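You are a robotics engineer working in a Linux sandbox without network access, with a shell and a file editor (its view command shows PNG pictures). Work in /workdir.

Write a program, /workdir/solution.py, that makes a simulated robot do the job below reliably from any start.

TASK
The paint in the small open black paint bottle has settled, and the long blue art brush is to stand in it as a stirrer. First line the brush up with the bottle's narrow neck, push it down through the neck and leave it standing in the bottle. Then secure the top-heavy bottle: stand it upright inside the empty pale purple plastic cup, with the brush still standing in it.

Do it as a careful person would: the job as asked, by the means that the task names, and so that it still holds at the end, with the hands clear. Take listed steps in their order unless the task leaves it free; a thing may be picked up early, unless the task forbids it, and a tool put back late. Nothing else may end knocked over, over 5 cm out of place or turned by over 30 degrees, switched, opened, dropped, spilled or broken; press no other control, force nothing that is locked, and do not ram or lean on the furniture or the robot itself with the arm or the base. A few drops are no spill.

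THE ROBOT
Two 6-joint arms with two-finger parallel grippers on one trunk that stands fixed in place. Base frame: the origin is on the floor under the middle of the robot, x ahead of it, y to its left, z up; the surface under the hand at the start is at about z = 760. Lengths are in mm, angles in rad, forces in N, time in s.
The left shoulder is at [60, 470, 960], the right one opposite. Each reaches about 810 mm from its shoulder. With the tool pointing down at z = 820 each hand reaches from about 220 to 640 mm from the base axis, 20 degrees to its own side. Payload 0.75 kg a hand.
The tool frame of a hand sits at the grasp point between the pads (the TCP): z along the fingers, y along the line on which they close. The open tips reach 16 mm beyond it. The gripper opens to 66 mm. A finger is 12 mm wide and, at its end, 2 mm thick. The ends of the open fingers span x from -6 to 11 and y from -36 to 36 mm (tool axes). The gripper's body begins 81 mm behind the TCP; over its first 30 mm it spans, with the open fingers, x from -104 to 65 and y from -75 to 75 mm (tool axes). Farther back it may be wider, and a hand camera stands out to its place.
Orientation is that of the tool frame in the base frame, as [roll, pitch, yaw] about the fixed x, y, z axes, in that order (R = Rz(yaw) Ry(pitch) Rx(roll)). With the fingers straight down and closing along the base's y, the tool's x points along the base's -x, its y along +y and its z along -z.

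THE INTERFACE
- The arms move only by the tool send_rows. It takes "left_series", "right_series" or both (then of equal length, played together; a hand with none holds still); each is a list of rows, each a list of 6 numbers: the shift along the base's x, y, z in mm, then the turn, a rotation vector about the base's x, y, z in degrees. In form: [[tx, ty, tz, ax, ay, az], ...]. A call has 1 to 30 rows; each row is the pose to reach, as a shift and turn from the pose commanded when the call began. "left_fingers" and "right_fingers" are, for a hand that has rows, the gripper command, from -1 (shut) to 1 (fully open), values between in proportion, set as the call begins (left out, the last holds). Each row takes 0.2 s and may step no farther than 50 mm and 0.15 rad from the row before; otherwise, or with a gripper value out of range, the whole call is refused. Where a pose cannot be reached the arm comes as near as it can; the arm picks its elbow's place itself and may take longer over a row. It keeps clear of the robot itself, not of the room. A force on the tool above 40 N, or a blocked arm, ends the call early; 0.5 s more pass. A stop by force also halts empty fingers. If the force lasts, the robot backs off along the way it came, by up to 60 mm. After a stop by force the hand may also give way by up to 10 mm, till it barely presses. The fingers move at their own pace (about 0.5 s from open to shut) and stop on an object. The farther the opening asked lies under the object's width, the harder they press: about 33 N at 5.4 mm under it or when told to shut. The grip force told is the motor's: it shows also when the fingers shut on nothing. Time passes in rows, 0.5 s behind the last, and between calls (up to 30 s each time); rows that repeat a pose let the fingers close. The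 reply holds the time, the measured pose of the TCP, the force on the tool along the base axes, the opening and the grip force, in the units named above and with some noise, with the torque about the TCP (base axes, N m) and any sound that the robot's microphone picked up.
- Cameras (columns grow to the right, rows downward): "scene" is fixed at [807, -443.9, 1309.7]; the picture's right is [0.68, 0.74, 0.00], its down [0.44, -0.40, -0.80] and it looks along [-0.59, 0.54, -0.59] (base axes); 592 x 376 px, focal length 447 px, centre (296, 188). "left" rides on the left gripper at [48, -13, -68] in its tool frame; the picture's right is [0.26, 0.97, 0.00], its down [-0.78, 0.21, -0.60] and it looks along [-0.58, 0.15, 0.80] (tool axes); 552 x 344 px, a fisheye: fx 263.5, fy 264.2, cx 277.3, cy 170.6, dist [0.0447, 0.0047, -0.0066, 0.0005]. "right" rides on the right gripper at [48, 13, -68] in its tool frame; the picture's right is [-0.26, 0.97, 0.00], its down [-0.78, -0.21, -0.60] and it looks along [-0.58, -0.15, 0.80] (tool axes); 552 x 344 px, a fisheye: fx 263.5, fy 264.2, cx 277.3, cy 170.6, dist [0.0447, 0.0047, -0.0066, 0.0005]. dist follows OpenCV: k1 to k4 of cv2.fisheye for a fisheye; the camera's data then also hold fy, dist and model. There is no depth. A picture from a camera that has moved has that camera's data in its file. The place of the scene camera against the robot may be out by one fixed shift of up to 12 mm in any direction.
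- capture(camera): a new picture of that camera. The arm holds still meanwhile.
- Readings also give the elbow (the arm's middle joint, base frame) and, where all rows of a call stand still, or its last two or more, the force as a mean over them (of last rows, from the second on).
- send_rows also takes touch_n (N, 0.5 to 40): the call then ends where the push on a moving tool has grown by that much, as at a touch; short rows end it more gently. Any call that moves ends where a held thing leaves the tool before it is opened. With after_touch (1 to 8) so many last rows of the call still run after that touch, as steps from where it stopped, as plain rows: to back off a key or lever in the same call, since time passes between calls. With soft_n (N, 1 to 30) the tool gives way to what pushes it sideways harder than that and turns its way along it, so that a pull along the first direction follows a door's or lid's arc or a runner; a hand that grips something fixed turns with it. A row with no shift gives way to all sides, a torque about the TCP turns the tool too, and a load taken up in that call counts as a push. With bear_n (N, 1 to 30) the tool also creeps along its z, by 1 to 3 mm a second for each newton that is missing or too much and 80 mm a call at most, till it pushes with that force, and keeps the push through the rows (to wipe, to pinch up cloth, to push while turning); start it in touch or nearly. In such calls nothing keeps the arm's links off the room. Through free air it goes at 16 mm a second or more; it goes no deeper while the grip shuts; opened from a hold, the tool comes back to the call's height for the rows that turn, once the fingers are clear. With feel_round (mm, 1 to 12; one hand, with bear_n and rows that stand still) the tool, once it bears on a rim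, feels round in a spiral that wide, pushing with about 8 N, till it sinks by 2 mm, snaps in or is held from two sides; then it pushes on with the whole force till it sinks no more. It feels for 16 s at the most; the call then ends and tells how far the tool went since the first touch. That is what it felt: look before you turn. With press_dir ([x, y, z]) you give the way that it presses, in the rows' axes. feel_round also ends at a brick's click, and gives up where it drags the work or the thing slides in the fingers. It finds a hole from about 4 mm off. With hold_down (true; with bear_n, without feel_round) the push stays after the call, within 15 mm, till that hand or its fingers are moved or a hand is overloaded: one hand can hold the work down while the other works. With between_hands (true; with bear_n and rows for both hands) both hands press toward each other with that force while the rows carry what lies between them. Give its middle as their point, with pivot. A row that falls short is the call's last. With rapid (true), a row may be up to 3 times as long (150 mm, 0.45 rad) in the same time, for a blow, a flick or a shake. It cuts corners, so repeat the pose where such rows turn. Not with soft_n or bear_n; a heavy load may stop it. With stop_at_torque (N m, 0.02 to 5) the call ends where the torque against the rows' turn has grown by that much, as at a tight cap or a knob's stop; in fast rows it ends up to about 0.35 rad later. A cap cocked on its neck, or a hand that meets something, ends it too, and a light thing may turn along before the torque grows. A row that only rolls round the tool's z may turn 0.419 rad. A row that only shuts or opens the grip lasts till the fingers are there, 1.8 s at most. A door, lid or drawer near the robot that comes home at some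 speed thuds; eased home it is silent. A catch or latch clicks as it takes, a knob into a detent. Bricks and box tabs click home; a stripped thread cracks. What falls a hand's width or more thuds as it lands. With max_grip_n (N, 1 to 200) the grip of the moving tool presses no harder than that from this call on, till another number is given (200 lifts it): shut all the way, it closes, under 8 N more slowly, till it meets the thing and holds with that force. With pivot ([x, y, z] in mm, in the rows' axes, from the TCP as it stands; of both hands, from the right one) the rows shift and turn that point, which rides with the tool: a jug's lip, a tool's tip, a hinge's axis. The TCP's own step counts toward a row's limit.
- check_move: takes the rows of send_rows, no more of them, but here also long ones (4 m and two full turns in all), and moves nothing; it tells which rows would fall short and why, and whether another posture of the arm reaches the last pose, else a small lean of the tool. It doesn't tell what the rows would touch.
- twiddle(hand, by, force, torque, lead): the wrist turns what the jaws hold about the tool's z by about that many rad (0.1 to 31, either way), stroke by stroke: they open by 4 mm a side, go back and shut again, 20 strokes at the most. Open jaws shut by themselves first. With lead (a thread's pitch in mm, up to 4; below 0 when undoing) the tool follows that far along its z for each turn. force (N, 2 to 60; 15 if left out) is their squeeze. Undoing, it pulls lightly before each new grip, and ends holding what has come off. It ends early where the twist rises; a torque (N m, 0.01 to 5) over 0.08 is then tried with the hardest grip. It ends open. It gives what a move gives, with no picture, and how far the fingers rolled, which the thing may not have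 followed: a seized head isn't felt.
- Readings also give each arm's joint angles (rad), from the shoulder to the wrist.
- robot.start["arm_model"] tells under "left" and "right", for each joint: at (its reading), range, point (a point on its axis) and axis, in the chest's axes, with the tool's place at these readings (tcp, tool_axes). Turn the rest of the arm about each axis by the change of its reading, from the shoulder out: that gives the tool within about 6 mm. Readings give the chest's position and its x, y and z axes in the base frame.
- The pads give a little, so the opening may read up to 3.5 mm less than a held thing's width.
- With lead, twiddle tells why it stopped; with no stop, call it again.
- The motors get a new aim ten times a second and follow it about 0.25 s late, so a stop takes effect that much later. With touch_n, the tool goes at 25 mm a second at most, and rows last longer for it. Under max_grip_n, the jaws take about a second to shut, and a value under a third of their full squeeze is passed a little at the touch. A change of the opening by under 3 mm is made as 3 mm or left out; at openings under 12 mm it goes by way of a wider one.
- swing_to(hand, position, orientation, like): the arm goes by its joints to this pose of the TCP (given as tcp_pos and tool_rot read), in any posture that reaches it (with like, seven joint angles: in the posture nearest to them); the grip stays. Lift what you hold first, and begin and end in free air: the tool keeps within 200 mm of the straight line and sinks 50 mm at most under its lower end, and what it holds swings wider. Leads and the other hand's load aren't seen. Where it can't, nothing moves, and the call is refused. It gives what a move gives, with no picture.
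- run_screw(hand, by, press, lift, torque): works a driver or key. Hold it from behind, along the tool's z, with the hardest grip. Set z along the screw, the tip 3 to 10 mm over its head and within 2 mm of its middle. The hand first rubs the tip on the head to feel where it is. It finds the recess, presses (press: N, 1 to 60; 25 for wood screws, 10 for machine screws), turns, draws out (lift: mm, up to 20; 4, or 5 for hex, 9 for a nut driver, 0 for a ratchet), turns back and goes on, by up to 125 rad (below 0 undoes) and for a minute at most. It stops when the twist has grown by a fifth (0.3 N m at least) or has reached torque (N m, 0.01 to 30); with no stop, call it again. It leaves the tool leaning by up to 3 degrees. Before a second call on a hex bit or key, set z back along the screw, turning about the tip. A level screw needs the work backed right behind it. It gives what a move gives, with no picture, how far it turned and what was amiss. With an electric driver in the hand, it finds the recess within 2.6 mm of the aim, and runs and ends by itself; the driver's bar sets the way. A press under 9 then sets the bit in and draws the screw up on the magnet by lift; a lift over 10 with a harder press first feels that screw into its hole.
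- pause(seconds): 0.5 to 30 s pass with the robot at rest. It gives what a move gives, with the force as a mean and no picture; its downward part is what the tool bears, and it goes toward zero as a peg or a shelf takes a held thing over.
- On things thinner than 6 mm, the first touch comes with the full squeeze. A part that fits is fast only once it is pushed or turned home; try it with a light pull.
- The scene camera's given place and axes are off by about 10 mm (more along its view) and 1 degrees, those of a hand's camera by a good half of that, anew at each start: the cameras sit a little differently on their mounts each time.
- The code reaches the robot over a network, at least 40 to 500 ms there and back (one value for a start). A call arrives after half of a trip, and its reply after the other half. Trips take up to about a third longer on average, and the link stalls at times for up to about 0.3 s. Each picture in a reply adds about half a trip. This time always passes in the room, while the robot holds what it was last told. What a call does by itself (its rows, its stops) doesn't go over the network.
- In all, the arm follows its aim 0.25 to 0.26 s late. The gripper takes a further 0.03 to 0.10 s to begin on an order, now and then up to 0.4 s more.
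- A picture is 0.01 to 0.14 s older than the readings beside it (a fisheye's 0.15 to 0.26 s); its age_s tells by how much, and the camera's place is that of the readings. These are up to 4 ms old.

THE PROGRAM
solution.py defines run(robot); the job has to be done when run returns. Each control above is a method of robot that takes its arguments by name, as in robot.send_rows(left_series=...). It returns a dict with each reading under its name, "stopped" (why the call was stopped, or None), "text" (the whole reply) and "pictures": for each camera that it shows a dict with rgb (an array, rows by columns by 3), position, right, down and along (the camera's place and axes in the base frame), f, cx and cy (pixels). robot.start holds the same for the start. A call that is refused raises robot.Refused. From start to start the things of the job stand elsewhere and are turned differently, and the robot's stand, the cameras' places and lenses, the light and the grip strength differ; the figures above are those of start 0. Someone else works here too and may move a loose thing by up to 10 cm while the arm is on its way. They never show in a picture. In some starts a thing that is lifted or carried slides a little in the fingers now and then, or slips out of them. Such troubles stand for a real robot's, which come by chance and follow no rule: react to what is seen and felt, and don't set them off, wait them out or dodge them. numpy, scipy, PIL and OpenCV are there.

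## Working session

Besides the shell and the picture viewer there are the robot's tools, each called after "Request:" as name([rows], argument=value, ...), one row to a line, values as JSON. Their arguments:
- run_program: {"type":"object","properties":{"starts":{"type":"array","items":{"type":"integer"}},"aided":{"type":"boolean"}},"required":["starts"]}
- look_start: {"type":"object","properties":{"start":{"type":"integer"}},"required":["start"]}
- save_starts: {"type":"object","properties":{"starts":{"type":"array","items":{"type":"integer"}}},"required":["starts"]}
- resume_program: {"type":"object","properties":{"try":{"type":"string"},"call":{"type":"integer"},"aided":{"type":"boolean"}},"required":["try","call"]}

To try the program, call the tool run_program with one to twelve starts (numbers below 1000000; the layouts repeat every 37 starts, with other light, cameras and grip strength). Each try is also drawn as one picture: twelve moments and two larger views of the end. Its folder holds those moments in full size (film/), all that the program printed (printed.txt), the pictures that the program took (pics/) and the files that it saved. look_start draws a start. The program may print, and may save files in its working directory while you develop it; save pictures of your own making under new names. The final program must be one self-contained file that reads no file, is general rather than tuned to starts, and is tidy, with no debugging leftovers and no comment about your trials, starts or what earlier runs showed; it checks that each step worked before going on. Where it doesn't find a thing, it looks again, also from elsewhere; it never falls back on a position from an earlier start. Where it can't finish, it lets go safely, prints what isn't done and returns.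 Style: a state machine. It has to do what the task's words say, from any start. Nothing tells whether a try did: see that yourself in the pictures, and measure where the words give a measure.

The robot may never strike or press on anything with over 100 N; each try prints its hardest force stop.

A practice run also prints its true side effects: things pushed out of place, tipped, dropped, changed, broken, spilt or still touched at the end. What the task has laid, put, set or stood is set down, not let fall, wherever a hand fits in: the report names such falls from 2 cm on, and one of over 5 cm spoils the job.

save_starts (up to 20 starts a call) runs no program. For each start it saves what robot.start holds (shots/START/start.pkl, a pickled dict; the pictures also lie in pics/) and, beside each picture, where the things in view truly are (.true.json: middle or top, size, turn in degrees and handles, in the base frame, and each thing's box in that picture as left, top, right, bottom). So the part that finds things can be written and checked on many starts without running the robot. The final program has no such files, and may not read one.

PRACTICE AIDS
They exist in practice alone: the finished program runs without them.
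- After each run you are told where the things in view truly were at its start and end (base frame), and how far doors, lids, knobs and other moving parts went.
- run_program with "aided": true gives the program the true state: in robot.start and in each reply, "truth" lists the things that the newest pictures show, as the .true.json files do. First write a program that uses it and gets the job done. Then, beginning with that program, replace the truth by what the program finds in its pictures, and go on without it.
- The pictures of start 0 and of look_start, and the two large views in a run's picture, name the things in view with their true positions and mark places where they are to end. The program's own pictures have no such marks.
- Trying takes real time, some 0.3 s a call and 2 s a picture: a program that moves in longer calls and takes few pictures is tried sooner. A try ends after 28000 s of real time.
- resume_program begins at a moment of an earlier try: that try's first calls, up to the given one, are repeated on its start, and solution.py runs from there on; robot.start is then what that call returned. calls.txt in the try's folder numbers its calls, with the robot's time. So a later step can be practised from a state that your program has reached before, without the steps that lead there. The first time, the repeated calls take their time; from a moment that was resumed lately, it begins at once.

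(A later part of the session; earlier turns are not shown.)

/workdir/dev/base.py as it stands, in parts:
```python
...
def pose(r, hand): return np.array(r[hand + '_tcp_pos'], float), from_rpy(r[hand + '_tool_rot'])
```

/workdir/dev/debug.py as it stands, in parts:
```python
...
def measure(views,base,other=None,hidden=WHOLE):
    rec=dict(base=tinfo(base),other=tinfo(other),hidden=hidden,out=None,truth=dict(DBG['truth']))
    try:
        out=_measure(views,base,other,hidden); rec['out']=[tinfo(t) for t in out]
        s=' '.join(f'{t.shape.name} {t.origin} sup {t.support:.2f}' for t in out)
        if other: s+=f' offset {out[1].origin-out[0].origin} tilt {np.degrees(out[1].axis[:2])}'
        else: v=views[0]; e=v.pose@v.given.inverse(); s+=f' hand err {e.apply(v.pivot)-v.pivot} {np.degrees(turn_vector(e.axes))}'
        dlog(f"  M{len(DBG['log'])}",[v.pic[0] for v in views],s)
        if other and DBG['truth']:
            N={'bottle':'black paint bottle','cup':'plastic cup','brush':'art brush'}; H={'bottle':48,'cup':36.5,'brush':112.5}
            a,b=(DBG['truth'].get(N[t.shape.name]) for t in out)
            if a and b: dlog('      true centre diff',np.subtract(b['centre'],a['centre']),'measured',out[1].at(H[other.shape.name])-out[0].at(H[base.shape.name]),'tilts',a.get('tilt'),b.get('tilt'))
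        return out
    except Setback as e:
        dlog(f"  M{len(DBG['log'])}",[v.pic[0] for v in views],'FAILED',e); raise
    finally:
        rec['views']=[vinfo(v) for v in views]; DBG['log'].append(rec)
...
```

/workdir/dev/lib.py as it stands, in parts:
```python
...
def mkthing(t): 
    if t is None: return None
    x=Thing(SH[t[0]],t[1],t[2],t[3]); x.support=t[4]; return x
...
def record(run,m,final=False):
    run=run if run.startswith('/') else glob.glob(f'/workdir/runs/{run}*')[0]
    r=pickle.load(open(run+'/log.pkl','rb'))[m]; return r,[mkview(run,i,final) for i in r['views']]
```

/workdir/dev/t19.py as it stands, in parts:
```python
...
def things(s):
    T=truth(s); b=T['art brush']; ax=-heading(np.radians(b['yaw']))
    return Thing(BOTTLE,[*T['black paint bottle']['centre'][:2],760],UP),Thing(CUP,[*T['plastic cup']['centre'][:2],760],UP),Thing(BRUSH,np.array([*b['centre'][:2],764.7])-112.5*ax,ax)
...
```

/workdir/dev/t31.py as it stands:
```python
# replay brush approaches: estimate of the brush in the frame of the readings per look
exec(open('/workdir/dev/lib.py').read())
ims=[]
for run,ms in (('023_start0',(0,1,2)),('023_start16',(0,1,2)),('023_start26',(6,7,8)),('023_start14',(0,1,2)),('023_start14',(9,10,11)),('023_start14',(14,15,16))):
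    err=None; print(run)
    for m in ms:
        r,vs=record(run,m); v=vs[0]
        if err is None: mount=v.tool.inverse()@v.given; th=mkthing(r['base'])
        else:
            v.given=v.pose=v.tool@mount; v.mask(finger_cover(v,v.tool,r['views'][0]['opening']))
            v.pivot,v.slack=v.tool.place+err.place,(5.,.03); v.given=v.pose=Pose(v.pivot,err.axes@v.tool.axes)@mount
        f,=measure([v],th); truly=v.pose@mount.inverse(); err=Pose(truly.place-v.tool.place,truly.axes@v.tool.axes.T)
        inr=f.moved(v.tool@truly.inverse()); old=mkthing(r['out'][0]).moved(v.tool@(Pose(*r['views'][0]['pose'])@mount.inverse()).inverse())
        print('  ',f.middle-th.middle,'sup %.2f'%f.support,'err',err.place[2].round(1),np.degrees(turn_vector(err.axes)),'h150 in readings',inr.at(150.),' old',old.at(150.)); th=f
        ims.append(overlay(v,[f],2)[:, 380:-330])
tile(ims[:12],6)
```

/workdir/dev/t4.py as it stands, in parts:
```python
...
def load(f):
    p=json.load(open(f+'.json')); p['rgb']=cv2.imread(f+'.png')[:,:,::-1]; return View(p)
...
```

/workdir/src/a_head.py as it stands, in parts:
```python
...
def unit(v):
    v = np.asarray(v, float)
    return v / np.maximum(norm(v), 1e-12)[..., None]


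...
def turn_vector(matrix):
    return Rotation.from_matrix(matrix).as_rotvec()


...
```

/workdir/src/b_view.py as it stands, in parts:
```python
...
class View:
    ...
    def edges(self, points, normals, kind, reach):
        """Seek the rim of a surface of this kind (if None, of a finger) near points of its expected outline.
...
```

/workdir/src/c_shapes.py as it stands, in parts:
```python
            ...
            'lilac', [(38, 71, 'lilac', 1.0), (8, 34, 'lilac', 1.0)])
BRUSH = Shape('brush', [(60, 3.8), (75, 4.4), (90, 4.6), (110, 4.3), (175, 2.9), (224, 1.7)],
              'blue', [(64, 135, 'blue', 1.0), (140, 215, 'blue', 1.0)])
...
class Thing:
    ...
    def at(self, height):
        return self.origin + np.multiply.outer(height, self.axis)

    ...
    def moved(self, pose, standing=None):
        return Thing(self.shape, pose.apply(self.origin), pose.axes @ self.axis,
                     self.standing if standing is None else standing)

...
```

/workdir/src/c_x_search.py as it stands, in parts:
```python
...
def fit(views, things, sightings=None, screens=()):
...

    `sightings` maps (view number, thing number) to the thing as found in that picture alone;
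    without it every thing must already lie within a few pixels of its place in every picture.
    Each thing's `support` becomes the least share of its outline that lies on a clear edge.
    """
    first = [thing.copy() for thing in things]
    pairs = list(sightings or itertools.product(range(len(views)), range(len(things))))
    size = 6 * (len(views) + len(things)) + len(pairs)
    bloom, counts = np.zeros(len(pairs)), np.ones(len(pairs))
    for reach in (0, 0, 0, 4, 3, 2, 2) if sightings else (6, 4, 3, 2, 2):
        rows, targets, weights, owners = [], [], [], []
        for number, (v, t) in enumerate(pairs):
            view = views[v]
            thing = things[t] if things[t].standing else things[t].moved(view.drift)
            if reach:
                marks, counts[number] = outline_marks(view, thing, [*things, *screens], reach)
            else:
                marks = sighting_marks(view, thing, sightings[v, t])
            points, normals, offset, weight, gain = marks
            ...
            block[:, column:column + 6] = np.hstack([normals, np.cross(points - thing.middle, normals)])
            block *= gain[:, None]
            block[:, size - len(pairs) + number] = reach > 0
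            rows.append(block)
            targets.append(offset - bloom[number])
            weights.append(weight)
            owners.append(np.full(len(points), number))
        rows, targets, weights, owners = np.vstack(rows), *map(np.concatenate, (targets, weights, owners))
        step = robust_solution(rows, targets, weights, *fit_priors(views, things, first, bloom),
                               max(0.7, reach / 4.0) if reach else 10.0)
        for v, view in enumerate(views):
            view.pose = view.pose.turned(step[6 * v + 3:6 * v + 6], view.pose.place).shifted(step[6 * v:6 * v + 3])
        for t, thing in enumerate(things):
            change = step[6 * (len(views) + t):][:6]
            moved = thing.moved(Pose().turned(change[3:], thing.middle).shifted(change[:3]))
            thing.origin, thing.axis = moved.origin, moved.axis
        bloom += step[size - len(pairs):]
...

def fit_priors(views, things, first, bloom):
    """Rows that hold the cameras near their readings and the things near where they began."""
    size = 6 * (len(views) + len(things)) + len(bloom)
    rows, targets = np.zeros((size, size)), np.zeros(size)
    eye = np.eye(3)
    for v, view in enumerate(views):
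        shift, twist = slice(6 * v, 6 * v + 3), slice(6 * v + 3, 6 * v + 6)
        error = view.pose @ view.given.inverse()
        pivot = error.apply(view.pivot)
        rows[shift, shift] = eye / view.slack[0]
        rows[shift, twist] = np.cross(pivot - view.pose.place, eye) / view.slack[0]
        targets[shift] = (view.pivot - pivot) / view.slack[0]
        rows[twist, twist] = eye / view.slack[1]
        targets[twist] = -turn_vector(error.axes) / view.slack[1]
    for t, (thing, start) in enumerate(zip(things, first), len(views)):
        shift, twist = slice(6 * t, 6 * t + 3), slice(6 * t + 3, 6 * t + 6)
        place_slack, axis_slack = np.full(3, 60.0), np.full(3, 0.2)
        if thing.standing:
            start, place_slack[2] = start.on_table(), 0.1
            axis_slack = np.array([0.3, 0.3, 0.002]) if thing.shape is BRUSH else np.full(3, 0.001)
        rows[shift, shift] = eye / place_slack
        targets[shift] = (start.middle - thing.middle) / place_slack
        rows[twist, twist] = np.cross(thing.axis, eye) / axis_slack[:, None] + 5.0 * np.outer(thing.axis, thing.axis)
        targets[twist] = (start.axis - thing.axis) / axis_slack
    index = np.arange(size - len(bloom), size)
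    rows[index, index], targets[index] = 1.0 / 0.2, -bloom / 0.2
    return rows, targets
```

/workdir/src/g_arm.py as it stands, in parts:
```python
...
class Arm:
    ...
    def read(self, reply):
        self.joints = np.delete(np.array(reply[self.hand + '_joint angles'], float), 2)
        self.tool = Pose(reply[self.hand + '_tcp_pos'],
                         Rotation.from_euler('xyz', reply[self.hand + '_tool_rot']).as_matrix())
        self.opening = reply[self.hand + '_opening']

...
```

View /workdir/dev/g.png

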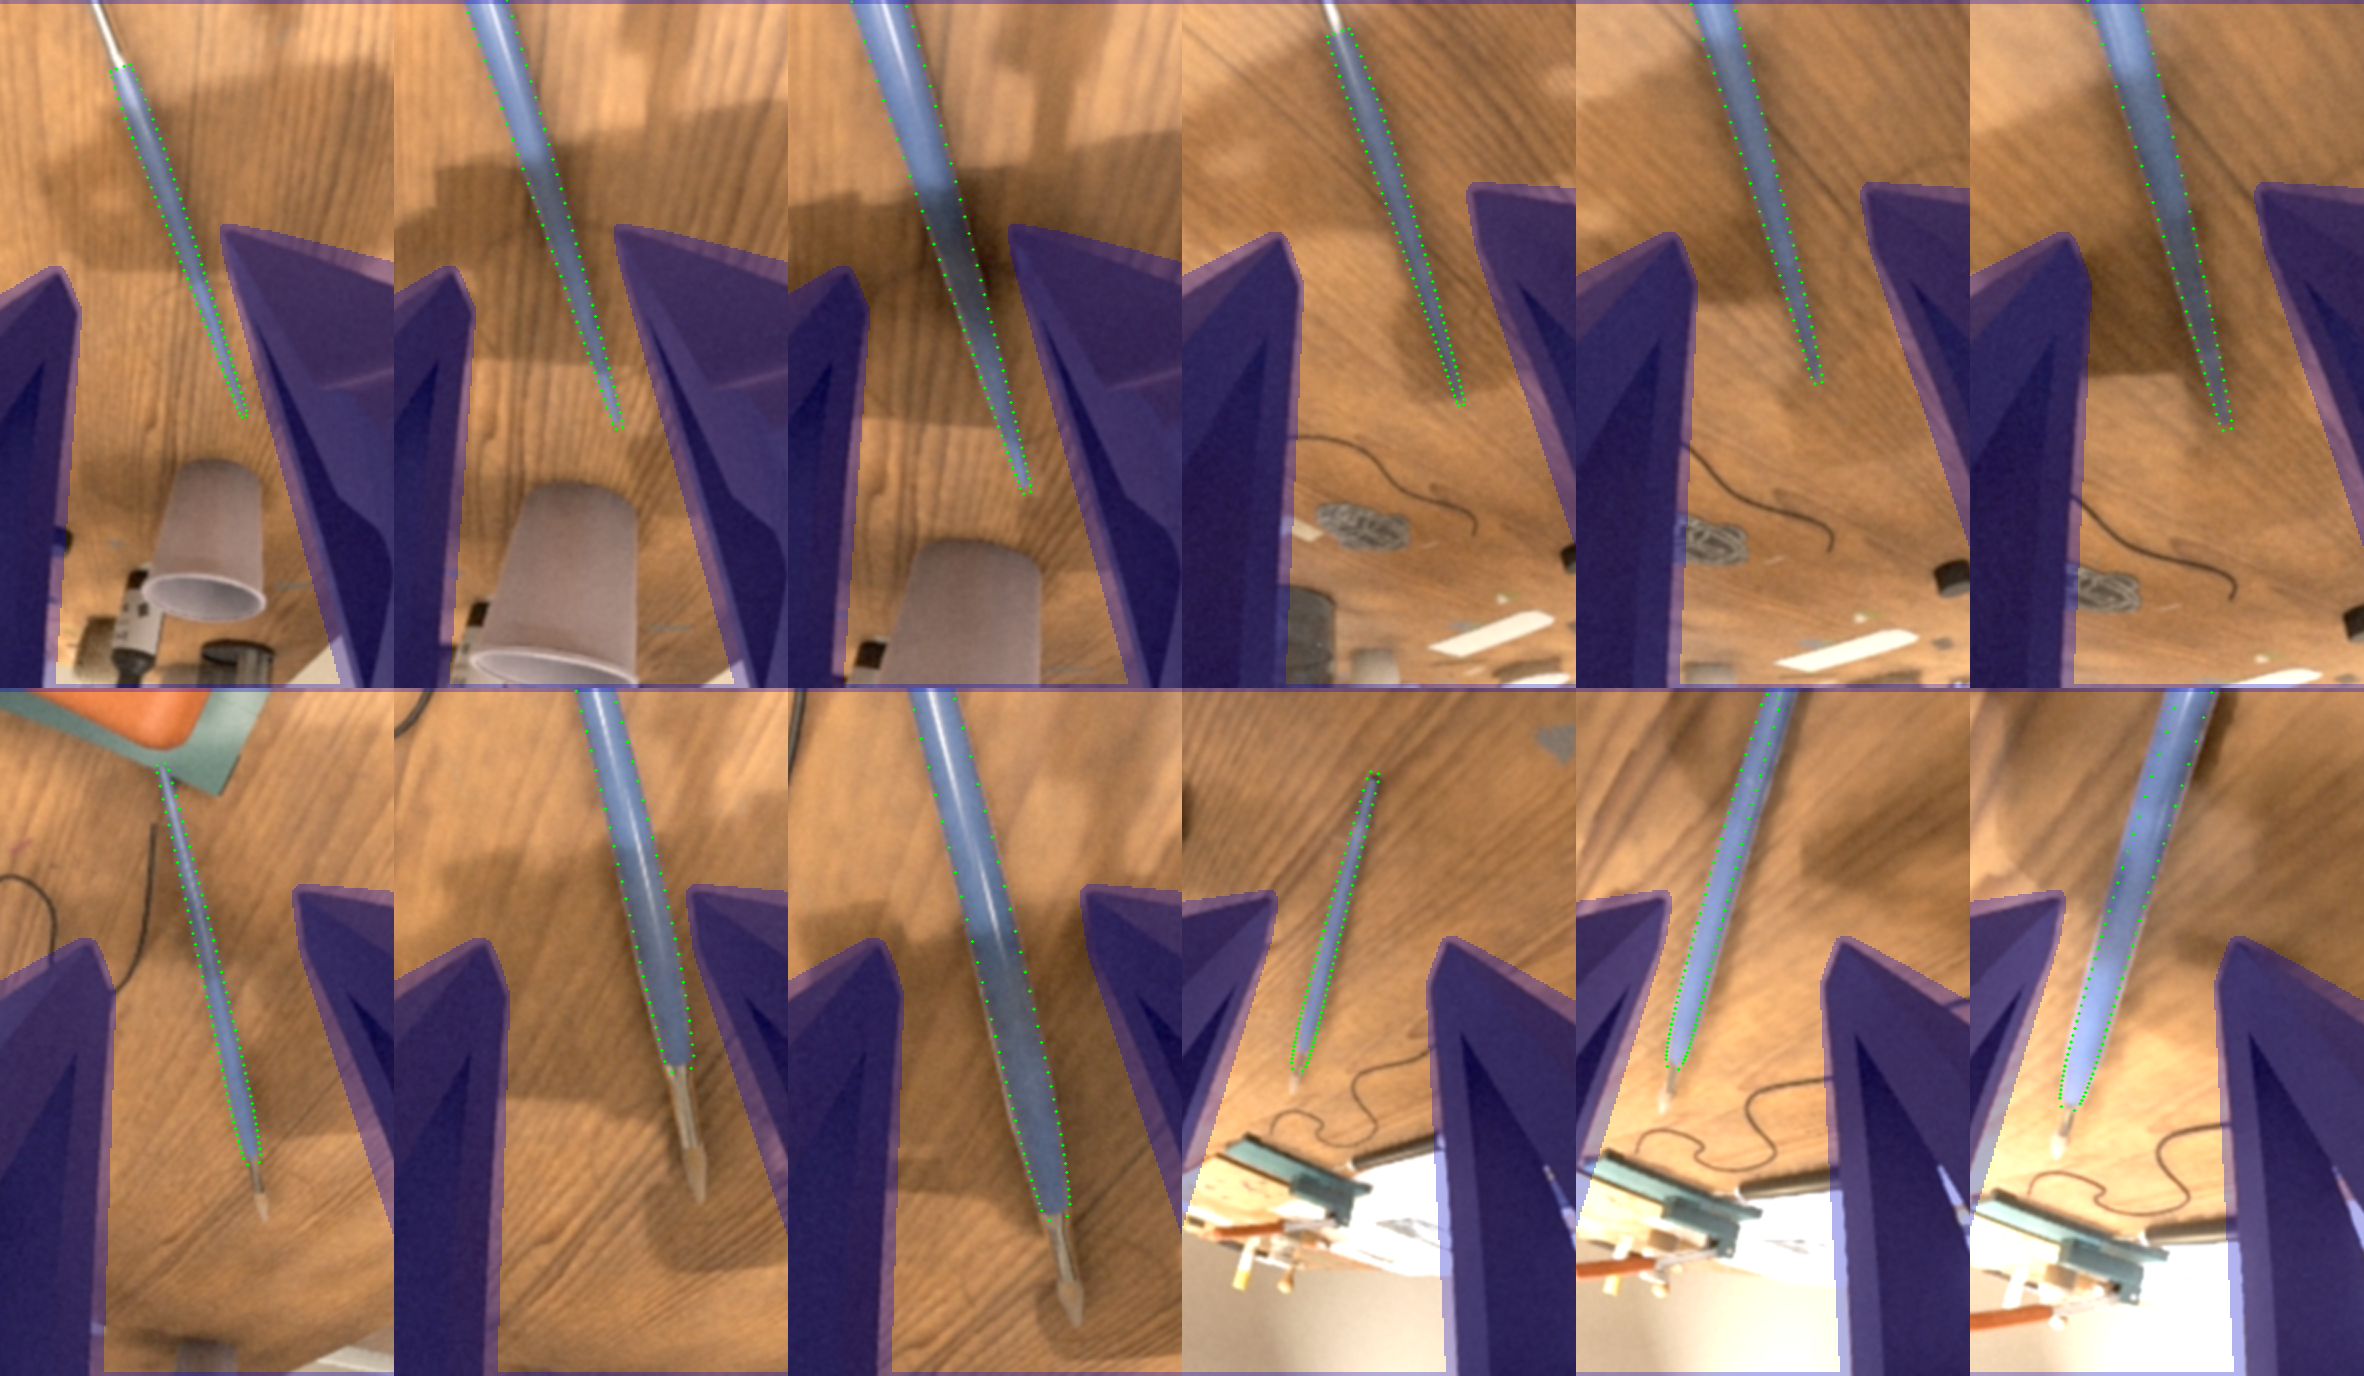

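```bash
cd /workdir && rm -f .gitignore; mkdir -p bak && cp solution.py bak/solution_023.py; python - <<'E'
import json
for t in json.load(open('/workdir/shots/0/pics/000_scene.true.json'))['things']:
    if 'brush' in t['name']: print(t)
E
```

```text
{'name': 'art brush', 'centre': [449.0, -134.0, 765.0], 'size': [225.0, 9.0, 10.0], 'yaw': -69.0, 'tilt': 0, 'foot_top_z': [760.0, 770.0], 'box': [251, 243, 320, 342]}
```

```bash
cd /workdir && cat > dev/t32.py <<'E'
exec(open('/workdir/dev/lib.py').read())
import matplotlib; matplotlib.use('Agg'); import matplotlib.pyplot as plt
fig,ax=plt.subplots(2,1,figsize=(14,9))
def widths(v,t):
    hs=np.arange(56,228,2.); sp=t.at(hs); aside=unit(np.cross(t.axis,sp-v.pose.place)); r=np.interp(hs,BRUSH.heights,BRUSH.radii)
    o=[]
    for s in (1,-1):
        off,w,g=v.edges(sp+s*aside*r[:,None],s*aside,'blue',5); o.append(np.where(w>.5,r+off/g,np.nan))
    return hs,(o[0]+o[1])/2,g
for run in sorted(glob.glob('/workdir/runs/023*')):
    L=pickle.load(open(run+'/log.pkl','rb'))
    for m,r in enumerate(L[:30]):
        if r['out'] and r['other'] and r['other'][0]=='brush':
            r,vs=record(run,m)
            try: b,t=measure(vs,mkthing(r['base']),mkthing(r['other']),r['hidden'])
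            except Setback: continue
            for v in vs:
                h,w,g=widths(v,t.moved(v.drift)); ax[0].plot(h,w,lw=.5)
for run,ms in (('023_start0',(0,1,2)),('023_start16',(0,1,2)),('023_start26',(6,7,8)),('023_start14',(14,15,16))):
    for m in ms:
        r,vs=record(run,m,True); h,w,g=widths(vs[0],mkthing(r['out'][0])); ax[1].plot(h,w,label=f'{run} {m}')
for a in ax: a.plot(BRUSH.heights,BRUSH.radii,'k--',lw=2); a.grid(); a.set_ylim(0,6)
ax[1].legend(ncol=4); plt.tight_layout(); plt.savefig('/workdir/dev/g.png',dpi=90)
E
python dev/t32.py
```

```text
Traceback (most recent call last):
  File "/workdir/dev/t32.py", line 2, in <module>
    import matplotlib; matplotlib.use('Agg'); import matplotlib.pyplot as plt
    ^^^^^^^^^^^^^^^^^
ModuleNotFoundError: No module named 'matplotlib'
```

View /workdir/dev/g.png

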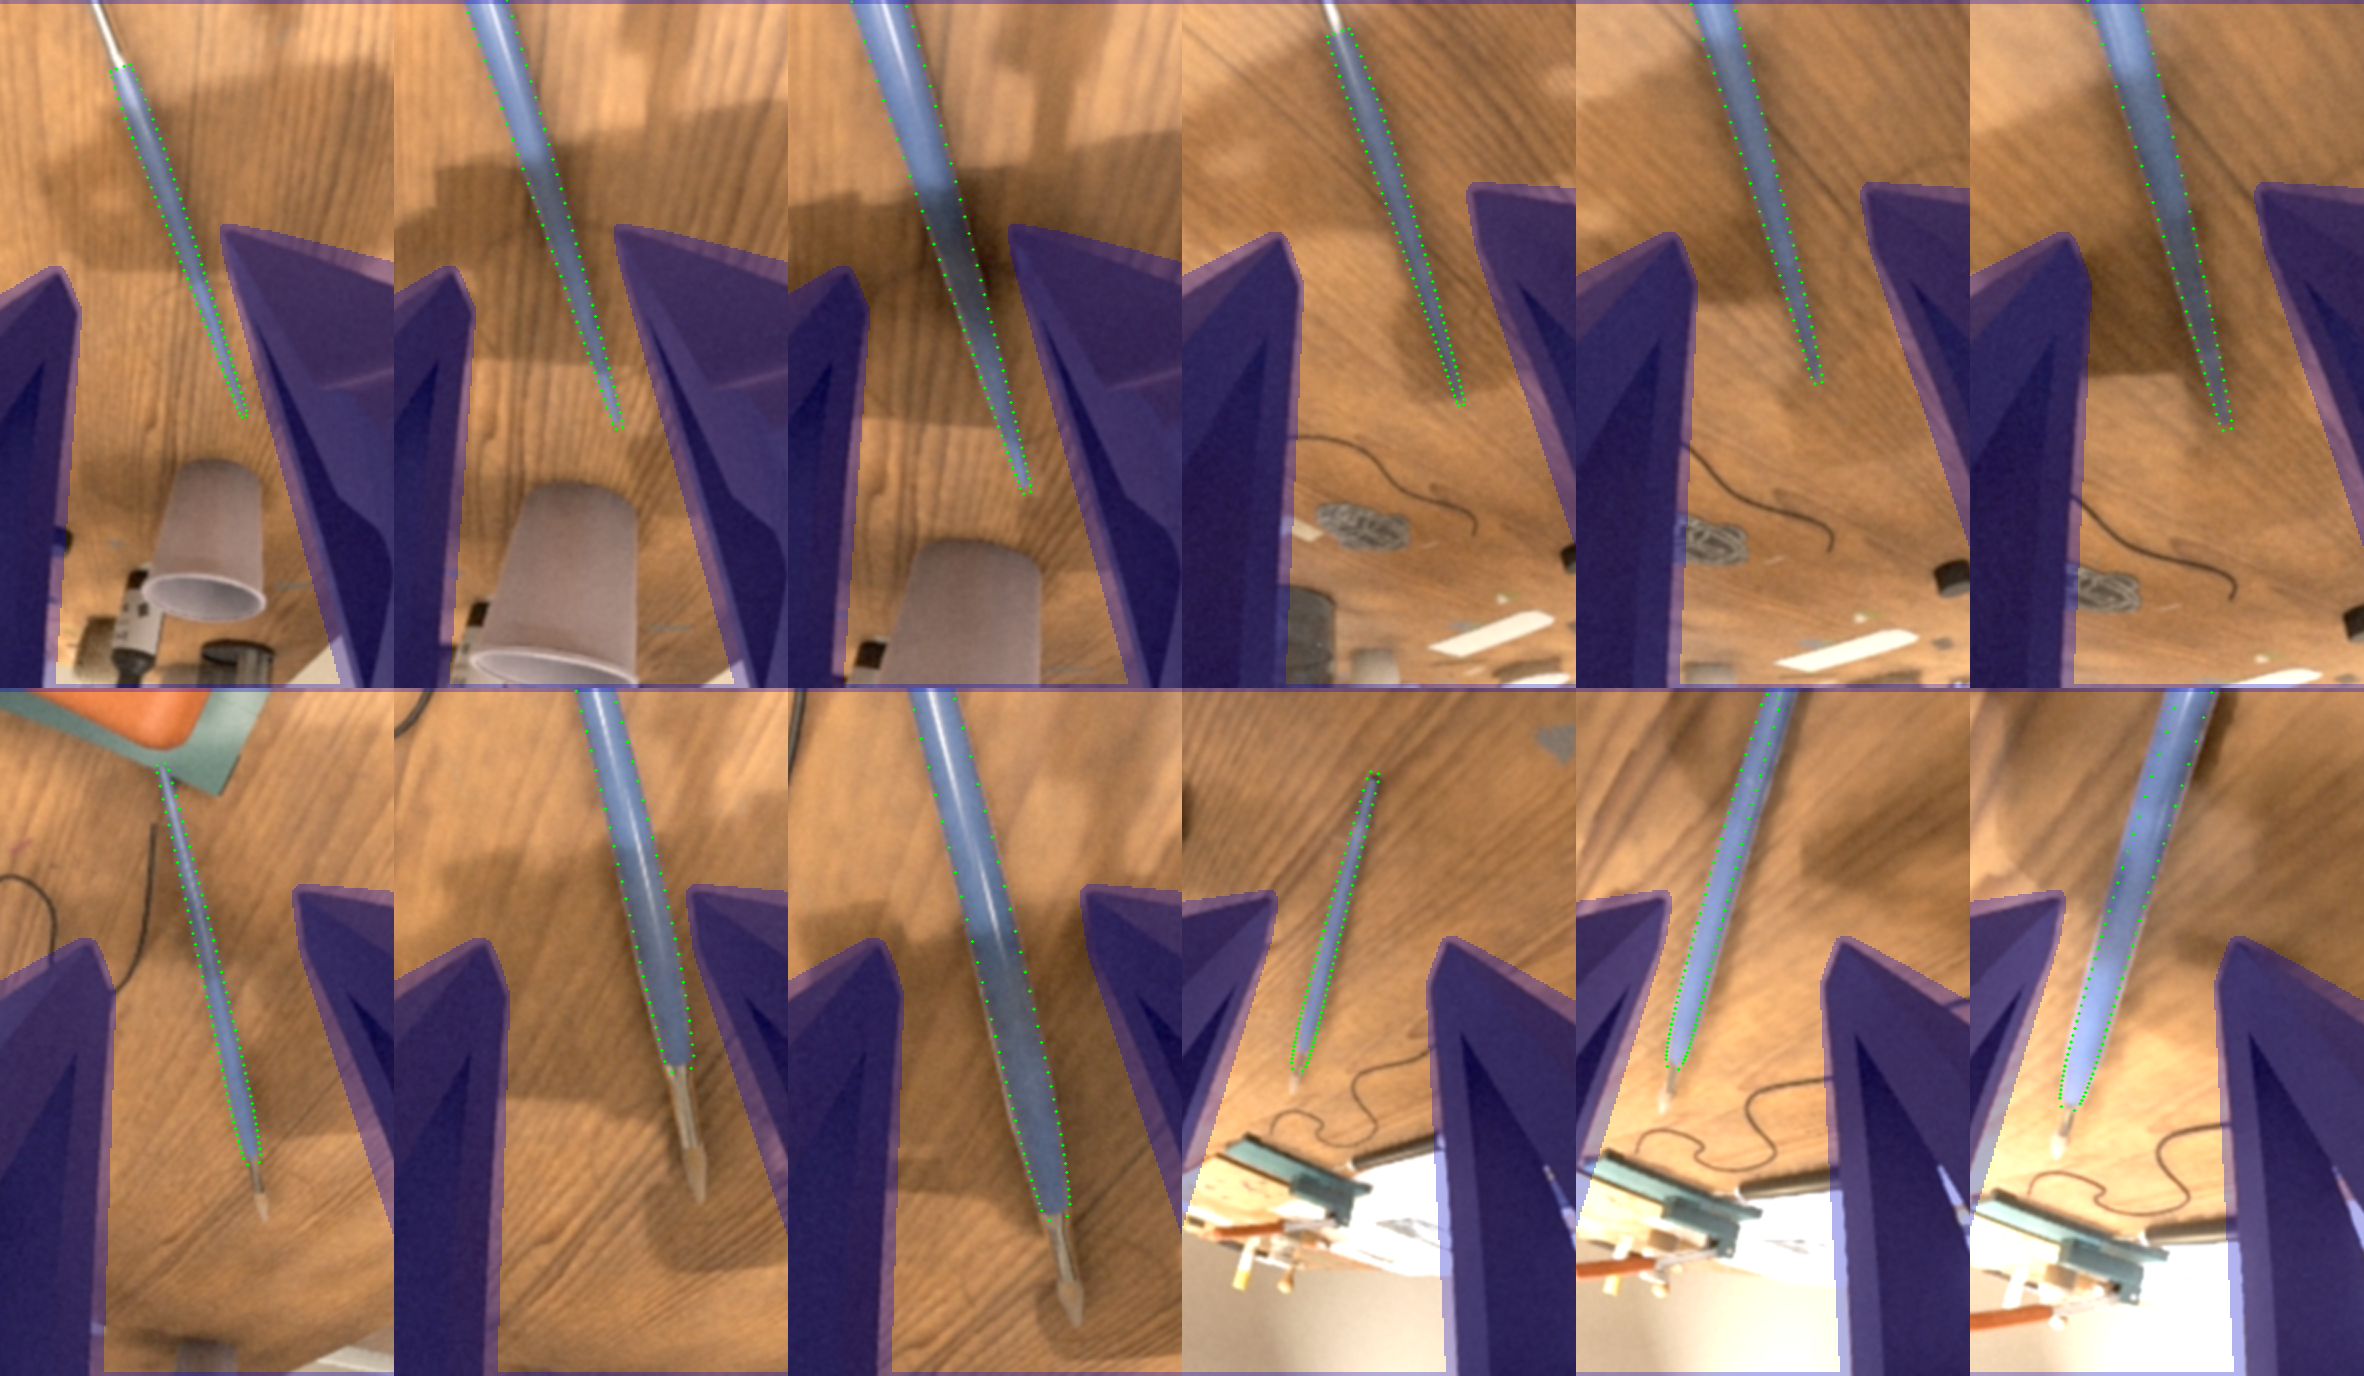

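```bash
cd /workdir && cat > dev/t32.py <<'E'
exec(open('/workdir/dev/lib.py').read())
import warnings; warnings.simplefilter('ignore')
hs=np.array([60,62,65,68,72,76,80,85,90,95,100,110,120,130,145,160,175,190,205,215,221.])
def widths(v,t):
    sp=t.at(hs); aside=unit(np.cross(t.axis,sp-v.pose.place)); r=np.interp(hs,BRUSH.heights,BRUSH.radii)
    o=[]
    for s in (1,-1):
        off,w,g=v.edges(sp+s*aside*r[:,None],s*aside,'blue',3); o.append(np.where(w>.5,r+off/g,np.nan))
    return (o[0]+o[1])/2,g
W=[]
f=lambda a:' '.join('%4.1f'%x for x in a)
print('h      ',' '.join('%4d'%x for x in hs)); print('model  ',f(np.interp(hs,BRUSH.heights,BRUSH.radii)))
for run in sorted(glob.glob('/workdir/runs/023*')):
    L=pickle.load(open(run+'/log.pkl','rb'))
    for m,r in enumerate(L[:24]):
        if r['out'] and r['other'] and r['other'][0]=='brush':
            r,vs=record(run,m)
            try: b,t=measure(vs,mkthing(r['base']),mkthing(r['other']),r['hidden'])
            except Setback as e: print(run,m,e); continue
            a,c=(r['truth'].get(n) for n in ('black paint bottle','art brush'))
            print(run[-10:],m,'true',np.subtract(c['centre'],a['centre']),'meas',(t.at(112.5)-b.at(48)).round(1),'old',(mkthing(r['out'][1]).at(112.5)-mkthing(r['out'][0]).at(48)).round(1),'sup %.2f'%t.support)
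            for v in vs: W.append(widths(v,t.moved(v.drift))[0])
print('two    ',f(np.nanmedian(W,0))); print('n      ',f(np.isfinite(W).sum(0)))
for run,ms in (('023_start0',(0,1,2)),('023_start16',(0,1,2)),('023_start26',(6,7,8)),('023_start14',(14,15,16))):
    for m in ms:
        r,vs=record(run,m,True); print(run[-2:],'%2d  '%m,f(widths(vs[0],mkthing(r['out'][0]))[0]))
E
python dev/t32.py
```

```text
h         60   62   65   68   72   76   80   85   90   95  100  110  120  130  145  160  175  190  205  215  221
model    3.8  3.9  4.0  4.1  4.3  4.4  4.5  4.5  4.6  4.5  4.4  4.3  4.1  3.9  3.5  3.2  2.9  2.5  2.2  1.9  1.8
023_start0 3 true [  2. -14. 191.] meas [  4.  -14.1 192.2] old [  4.  -13.8 192.3] sup 0.87
023_start0 4 true [ -3.   1. 170.] meas [ -1.1   1.1 170.1] old [ -1.    1.2 171.2] sup 0.89
023_start0 5 true [ -3.  -2. 131.] meas [ -1.4  -1.2 128.7] old [ -1.2  -1.8 131.1] sup 0.84
023_start0 6 true [  6.  -6. 194.] meas [  8.   -3.6 194. ] old [  8.3  -3.5 195.3] sup 0.86
023_start0 7 true [ -2.  -1. 177.] meas [ -0.5   0.3 177.4] old [ -0.5   0.4 178. ] sup 0.83
023_start0 8 true [ -2.  -3. 130.] meas [ -0.8  -1.6 127.2] old [ -0.7  -1.7 129.8] sup 0.84
023_start0 9 true [-2. -2. 69.] meas [-1.4 -1.7 67.3] old [-1.5 -1.6 66.4] sup 0.89
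023_start0 15 true [-3. -2. 69.] meas [-1.8 -4.5 60. ] old [-1.8 -4.5 59.9] sup 0.80
23_start14 17 true [  6.   1. 204.] meas [  7.3   6.  202.6] old [  6.8   5.7 205. ] sup 0.86
23_start14 18 true [  0.  -6. 176.] meas [  2.3   1.4 175.3] old [  2.    0.4 176.5] sup 0.88
23_start14 19 true [ -1.  -4. 132.] meas [  0.6  -2.2 129.2] old [  0.8  -1.4 131.9] sup 0.80
23_start14 20 true [ 0.  2. 69.] meas [-0.9  0.7 51.9] old [-0.8  0.9 52.3] sup 0.97
23_start16 3 true [ -2. -12. 215.] meas [  1.9 -14.5 217. ] old [  2.  -13.1 213.4] sup 0.52
23_start16 4 true [ -4.   2. 176.] meas [ -0.9  -0.5 174.2] old [ -0.8  -1.1 181.1] sup 0.88
23_start16 5 true [ -4.   2. 125.] meas [ -2.3   1.1 125.7] old [ -2.3   1.4 127.9] sup 0.79
23_start16 6 true [ 0. -2. 69.] meas [ 0.7 -0.9 64.1] old [ 0.7 -1.  64.2] sup 0.78
23_start16 9 true [ 0. -2. 69.] meas [ 0.7 -1.7 68.6] old [ 0.7 -1.7 68.6] sup 0.84
23_start16 12 true [ 0. -2. 69.] meas [-0.1 -2.1 68.4] old [-0.1 -2.1 68.4] sup 0.84
23_start16 15 true [ 0. -2. 69.] meas [ 0.4 -1.2 68.5] old [ 0.4 -1.2 68.5] sup 0.98
23_start16 18 true [ 0. -2. 69.] meas [ 0.2 -1.1 68.5] old [ 0.2 -1.1 68.5] sup 0.97
23_start16 21 true [ 0. -2. 69.] meas [ 0.2 -1.  65.1] old [ 0.3 -1.  68.5] sup 0.99
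23_start26 9 true [-19.  -2. 213.] meas [-18.   -3.9 212. ] old [-17.9  -3.6 213.9] sup 0.76
23_start26 10 true [ -3.   1. 174.] meas [ -1.1  -0.2 172.6] old [ -1.    0.1 175.7] sup 0.80
/workdir/runs/023_start26 11 the pictures do not agree on the bottle
23_start26 12 true [-17.   4. 219.] meas [-15.4   0.9 219.9] old [-15.2   1.1 221. ] sup 0.73
23_start26 13 true [ -1.   2. 175.] meas [  0.3   0.3 173.1] old [  0.6   0.7 176.1] sup 0.82
23_start26 14 true [ -2.   3. 128.] meas [ -1.8   1.8 124.2] old [ -1.7   1.9 128.3] sup 0.86
23_start26 15 true [-1. -2. 69.] meas [-0.4 -1.9 59.9] old [-0.4 -1.6 58.5] sup 0.91
23_start26 21 true [ 1.  2. 68.] meas [ 1.2  4.1 69.4] old [ 1.8  4.  70.5] sup 0.76
two      3.3  3.3  3.3  3.7  3.9  4.0  4.2  4.4  4.5  4.5  4.2  4.1  3.9  3.7  3.5  3.2  3.0  2.6  2.1  1.8  1.7
n        7.0 26.0 30.0 31.0 32.0 31.0 33.0 34.0 34.0 43.0 51.0 54.0 46.0 44.0 49.0 41.0 40.0 36.0 37.0 31.0 22.0
t0  0    nan  3.6  3.8  3.8  3.9  4.3  4.4  4.7  4.6  4.5  4.4  4.2  4.0  3.9  3.5  3.1  2.6  2.5  2.2  2.1  1.9
t0  1    nan  nan  nan  nan  nan  nan  nan  nan  nan  4.5  4.3  4.2  4.0  4.0  3.8  3.4  3.0  2.5  1.9  1.7  1.6
t0  2    nan  nan  nan  nan  nan  nan  nan  nan  nan  4.6  4.4  4.4  4.0  4.2  nan  3.6  3.4  2.6  1.9  1.7  1.5
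16  0    nan  nan  nan  nan  nan  3.7  3.8  4.0  4.1  4.4  4.6  4.4  4.3  4.0  3.6  3.2  2.9  2.6  2.2  1.9  1.8
16  1    nan  nan  nan  nan  nan  nan  nan  nan  nan  nan  nan  nan  nan  3.9  3.6  3.2  3.1  2.5  2.0  1.6  1.4
16  2    nan  nan  nan  nan  nan  nan  nan  nan  nan  nan  nan  nan  nan  3.9  3.6  3.2  3.0  2.4  2.4  1.7  1.5
26  6    3.9  3.9  4.0  4.1  4.3  4.4  4.5  4.7  5.0  4.9  4.9  4.7  4.3  4.2  4.1  3.8  3.5  3.5  3.2  2.0  2.5
26  7    3.8  3.7  3.9  4.1  4.2  4.4  4.5  4.6  4.7  4.8  4.6  4.5  4.5  4.3  4.0  nan  nan  nan  nan  nan  nan
26  8    4.6  4.2  4.2  4.2  4.7  4.3  4.3  4.5  4.6  4.8  4.7  4.5  4.4  nan  3.9  3.3  3.0  nan  nan  nan  nan
14 14    nan  3.7  3.9  3.9  4.0  4.3  4.3  4.5  4.7  4.6  3.7  4.3  3.4  3.8  3.5  3.6  2.1  1.8  2.2  1.4  1.4
14 15    nan  nan  nan  nan  nan  nan  nan  nan  nan  nan  4.5  4.2  4.1  3.9  3.6  3.4  3.0  1.9  1.9  1.4  1.2
14 16    nan  nan  nan  nan  nan  nan  nan  nan  nan  nan  nan  4.2  4.0  3.9  nan  3.3  2.9  2.6  2.2  2.0  1.5
```

```bash
cd /workdir && sed -i 's/\[(60, 3.8), (75, 4.4), (90, 4.6), (110, 4.3), (175, 2.9), (224, 1.7)\]/[(58, 3.1), (74, 4.0), (88, 4.55), (108, 4.15), (175, 2.85), (225, 1.45)]/' src/c_shapes.py && python dev/t31.py && for r in 0 16 26 14; do sed -n '/== pick_brush/,/== line_up/p' runs/023_start$r/debug.txt | grep -E -B1 'press_down' | grep move | tail -1; done
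```

```text
023_start0
   [5.03 0.1  0.  ] sup 0.99 err 7.9 [ 0.93  0.06 -0.11] h150 in readings [ 434.65 -100.12  755.8 ]  old [ 435.54 -101.73  755.34]
   [1.4  1.49 0.  ] sup 0.99 err 5.5 [ 1.38  0.31 -0.11] h150 in readings [436.35 -98.09 758.98]  old [437.26 -99.2  757.76]
   [-1.96  5.69 -0.  ] sup 0.85 err 5.8 [ 2.56  0.82 -0.11] h150 in readings [434.52 -92.23 758.41]  old [436.   -94.57 757.12]
023_start16
   [-0.05  0.81  0.  ] sup 0.99 err 7.2 [ 2.58 -1.   -0.15] h150 in readings [ 450.9  -179.73  754.51]  old [ 444.79 -194.64  762.95]
   [ 1.8 -3.4  0. ] sup 0.99 err 3.5 [ 2.64 -1.   -0.15] h150 in readings [ 453.81 -180.81  761.22]  old [ 450.63 -188.85  763.78]
   [ 1.23  2.24 -0.  ] sup 0.93 err 4.8 [ 2.73 -1.03 -0.15] h150 in readings [ 455.5  -177.44  760.46]  old [ 452.79 -184.52  761.83]
023_start26
   [4.84 2.9  0.01] sup 0.91 err 0.2 [-1.81 -1.27  0.08] h150 in readings [ 509.86 -230.05  766.59]  old [ 496.52 -204.57  748.58]
   [-5.6  1.6 -0. ] sup 0.83 err 2.3 [0.41 0.33 0.08] h150 in readings [ 506.61 -232.09  762.79]  old [ 501.26 -224.06  760.31]
   [-3.01  3.93  0.  ] sup 0.93 err -1.2 [3.65 2.57 0.09] h150 in readings [ 504.05 -229.03  767.65]  old [ 497.22 -219.6   768.24]
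023_start14
   [ 2.14  6.93 -0.  ] sup 0.91 err 3.5 [ 6.81  3.15 -0.11] h150 in readings [476.9   19.55 772.95]  old [486.6   -6.42 757.47]
   [  6.24 -27.11  -0.  ] sup 0.71 err 10.4 [ 4.46  2.34 -0.12] h150 in readings [480.18  -0.62 757.2 ]  old [489.65 -22.26 754.39]
   [-0.68 -2.96  0.01] sup 0.82 err -1.2 [ 0.48  0.43 -0.13] h150 in readings [477.39   0.35 765.87]  old [477.92  -0.26 765.49]
023_start14
   [ 6.45  2.54 -0.  ] sup 0.99 err 4.1 [ 5.24  2.45 -0.13] h150 in readings [477.27  18.9  770.04]  old [477.17  19.1  769.95]
   [ 16.57 -48.18  -0.  ] sup 0.78 err 16.3 [ 1.98  1.35 -0.16] h150 in readings [491.48 -23.19 752.  ]  old [479.92   6.26 762.31]
   [-1.9   4.11  0.01] sup 0.59 err 11.0 [ 2.4   1.45 -0.15] h150 in readings [488.7  -17.99 756.42]  old [488.03 -16.29 759.08]
023_start14
   [-1.88 -0.64 -0.  ] sup 0.89 err -4.5 [ 4.27  1.66 -0.06] h150 in readings [467.67  17.05 767.69]  old [469.27  12.85 767.2 ]
   [ 1.4   5.62 -0.  ] sup 0.83 err 0.9 [ 5.89  2.47 -0.08] h150 in readings [468.84  23.53 765.67]  old [469.71  20.25 763.51]
   [ 2.56 -3.15  0.  ] sup 0.96 err 0.3 [ 4.51  1.86 -0.08] h150 in readings [469.75  24.45 765.93]  old [470.03  22.46 763.83]
  [47] move r to [435.5 -98.1 771.4] err [2.3 0.1 5.6] 
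  [50] move r to [ 460.7 -163.   770.2] err [ 0.7 -0.1  5.2] 
  [183] move r to [ 488.2 -209.2  769.7] err [1.4 0.5 7.4] 
  [440] move l to [465.8  36.9 773. ] err [ 3.  -0.3  8.3] 
```

```bash
cd /workdir && python - <<'E'
s=open('src/c_x_search.py').read()
s=s.replace('''    index = np.arange(size - len(bloom), size)
    rows[index, index], targets[index] = 1.0 / 0.2, -bloom / 0.2
''','''    index = np.arange(size - len(bloom), size)
    rows[index, index], targets[index] = 1.0 / blur, -bloom / blur
''')
s=s.replace("def fit_priors(views, things, first, bloom):","def fit_priors(views, things, first, bloom, blur):")
s=s.replace("*fit_priors(views, things, first, bloom),","*fit_priors(views, things, first, bloom, blur),")
s=s.replace("    bloom, counts = np.zeros(len(pairs)), np.ones(len(pairs))\n","    bloom, counts = np.zeros(len(pairs)), np.ones(len(pairs))\n    blur = np.array([BB if things[t].shape is BRUSH else 0.2 for _, t in pairs])\n")
open('src/c_x_search.py','w').write(s)
s=open('dev/t31.py').read()
s=s.replace("ims=[]","ims=[]; BB=float(sys.argv[1]); SL=(float(sys.argv[2]),float(sys.argv[3]))").replace("(5.,.03)","SL").replace(",' old',old.at(150.)","").replace("err=None; print(run)","err=None; print()")
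s=s.replace("print('  ',f.middle-th.middle,'sup %.2f'%f.support,'err',err.place[2].round(1),np.degrees(turn_vector(err.axes)),'h150 in readings',inr.at(150.)); th=f","print('along %5.1f z %5.1f tilt %4.1f s %.2f |'%((f.middle-th.middle)@th.axis,inr.at(150.)[2],np.degrees(inr.axis[2]),f.support),end=''); th=f")
s=s.replace("('023_start14',(14,15,16))","('023_start14',(3,4)),('023_start14',(12,13)),('023_start14',(14,15,16))")
open('dev/t31.py','w').write(s)
E
for a in "0.2 2.5 .012" "1.0 2.5 .012" "1.0 1.5 .006"; do echo; echo $a; python dev/t31.py $a; done
```

```text
0.2 2.5 .012

along  -1.7 z 755.8 tilt -0.9 s 0.99 |along   1.1 z 757.9 tilt -1.0 s 0.99 |along   0.4 z 759.9 tilt -1.5 s 0.85 |
along   0.7 z 754.5 tilt -2.8 s 0.99 |along  -0.7 z 759.0 tilt -2.8 s 1.00 |along   1.3 z 759.8 tilt -2.8 s 0.93 |
along   0.6 z 766.6 tilt -2.2 s 0.91 |along  -1.1 z 761.7 tilt -1.7 s 0.81 |along  -2.3 z 763.0 tilt -0.6 s 0.89 |
along   5.7 z 773.0 tilt -7.5 s 0.91 |along -14.9 z 759.8 tilt -6.5 s 0.85 |along  -3.5 z 761.1 tilt -6.1 s 0.80 |
along   0.0 z 770.0 tilt -5.8 s 0.99 |along -20.7 z 760.8 tilt -4.8 s 0.87 |along -10.8 z 758.1 tilt -4.3 s 0.79 |
along   3.3 z 771.9 tilt -5.7 s 0.98 |along -23.4 z 761.0 tilt -4.4 s 0.87 |
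along  11.7 z 767.3 tilt -5.5 s 0.94 |along  -9.9 z 757.0 tilt -4.4 s 0.99 |
along   0.1 z 767.7 tilt -4.6 s 0.89 |along   0.1 z 769.4 tilt -4.9 s 0.82 |along  -1.3 z 768.6 tilt -4.6 s 0.95 |
1.0 2.5 .012

along  -2.3 z 754.6 tilt -0.4 s 1.00 |along   4.0 z 754.8 tilt -0.7 s 0.99 |along   2.6 z 756.2 tilt -1.5 s 0.86 |
along  -0.5 z 752.2 tilt -1.9 s 1.01 |along   3.3 z 754.0 tilt -2.1 s 1.01 |along   2.3 z 754.6 tilt -2.3 s 0.93 |
along   0.4 z 768.3 tilt -2.1 s 0.93 |along  -1.1 z 760.4 tilt -1.6 s 0.84 |along  -7.5 z 756.3 tilt -0.6 s 0.88 |
along   6.2 z 773.6 tilt -7.5 s 0.91 |along -21.4 z 756.1 tilt -6.1 s 0.87 |along -13.9 z 752.3 tilt -5.8 s 0.71 |
along   0.3 z 770.9 tilt -5.5 s 0.99 |along -21.2 z 760.6 tilt -4.4 s 0.91 |along -22.5 z 754.4 tilt -3.5 s 0.70 |
along   4.1 z 773.6 tilt -5.4 s 0.96 |along -26.9 z 760.5 tilt -3.6 s 0.90 |
along  12.0 z 768.1 tilt -5.6 s 0.93 |along -12.8 z 755.3 tilt -4.2 s 1.00 |
along  -1.1 z 766.8 tilt -4.1 s 0.90 |along   0.2 z 769.8 tilt -4.5 s 0.82 |along  -1.3 z 769.4 tilt -4.2 s 0.96 |
1.0 1.5 .006

along  -2.3 z 754.6 tilt -0.4 s 1.00 |along   2.9 z 755.0 tilt -0.5 s 1.00 |along   2.5 z 755.6 tilt -0.7 s 0.82 |
along  -0.5 z 752.2 tilt -1.9 s 1.01 |along   2.5 z 754.1 tilt -2.0 s 1.01 |along   2.8 z 754.6 tilt -2.0 s 0.96 |
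along   0.4 z 768.3 tilt -2.1 s 0.93 |along   0.6 z 763.9 tilt -1.9 s 0.78 |along  -1.3 z 763.4 tilt -1.6 s 0.90 |
along   6.2 z 773.6 tilt -7.5 s 0.91 |along  -9.7 z 760.6 tilt -7.1 s 0.96 |along -10.3 z 757.7 tilt -7.0 s 0.77 |
along   0.3 z 770.9 tilt -5.5 s 0.99 |along -13.4 z 763.1 tilt -5.0 s 0.91 |along -12.8 z 758.5 tilt -4.7 s 0.86 |
along   4.1 z 773.6 tilt -5.4 s 0.96 |along -11.3 z 765.5 tilt -4.9 s 0.97 |
along  12.0 z 768.1 tilt -5.6 s 0.93 |along  -1.5 z 760.4 tilt -5.2 s 0.97 |
along  -1.1 z 766.8 tilt -4.1 s 0.90 |along  -0.1 z 769.7 tilt -4.2 s 0.83 |along  -1.5 z 769.4 tilt -4.1 s 0.97 |
```

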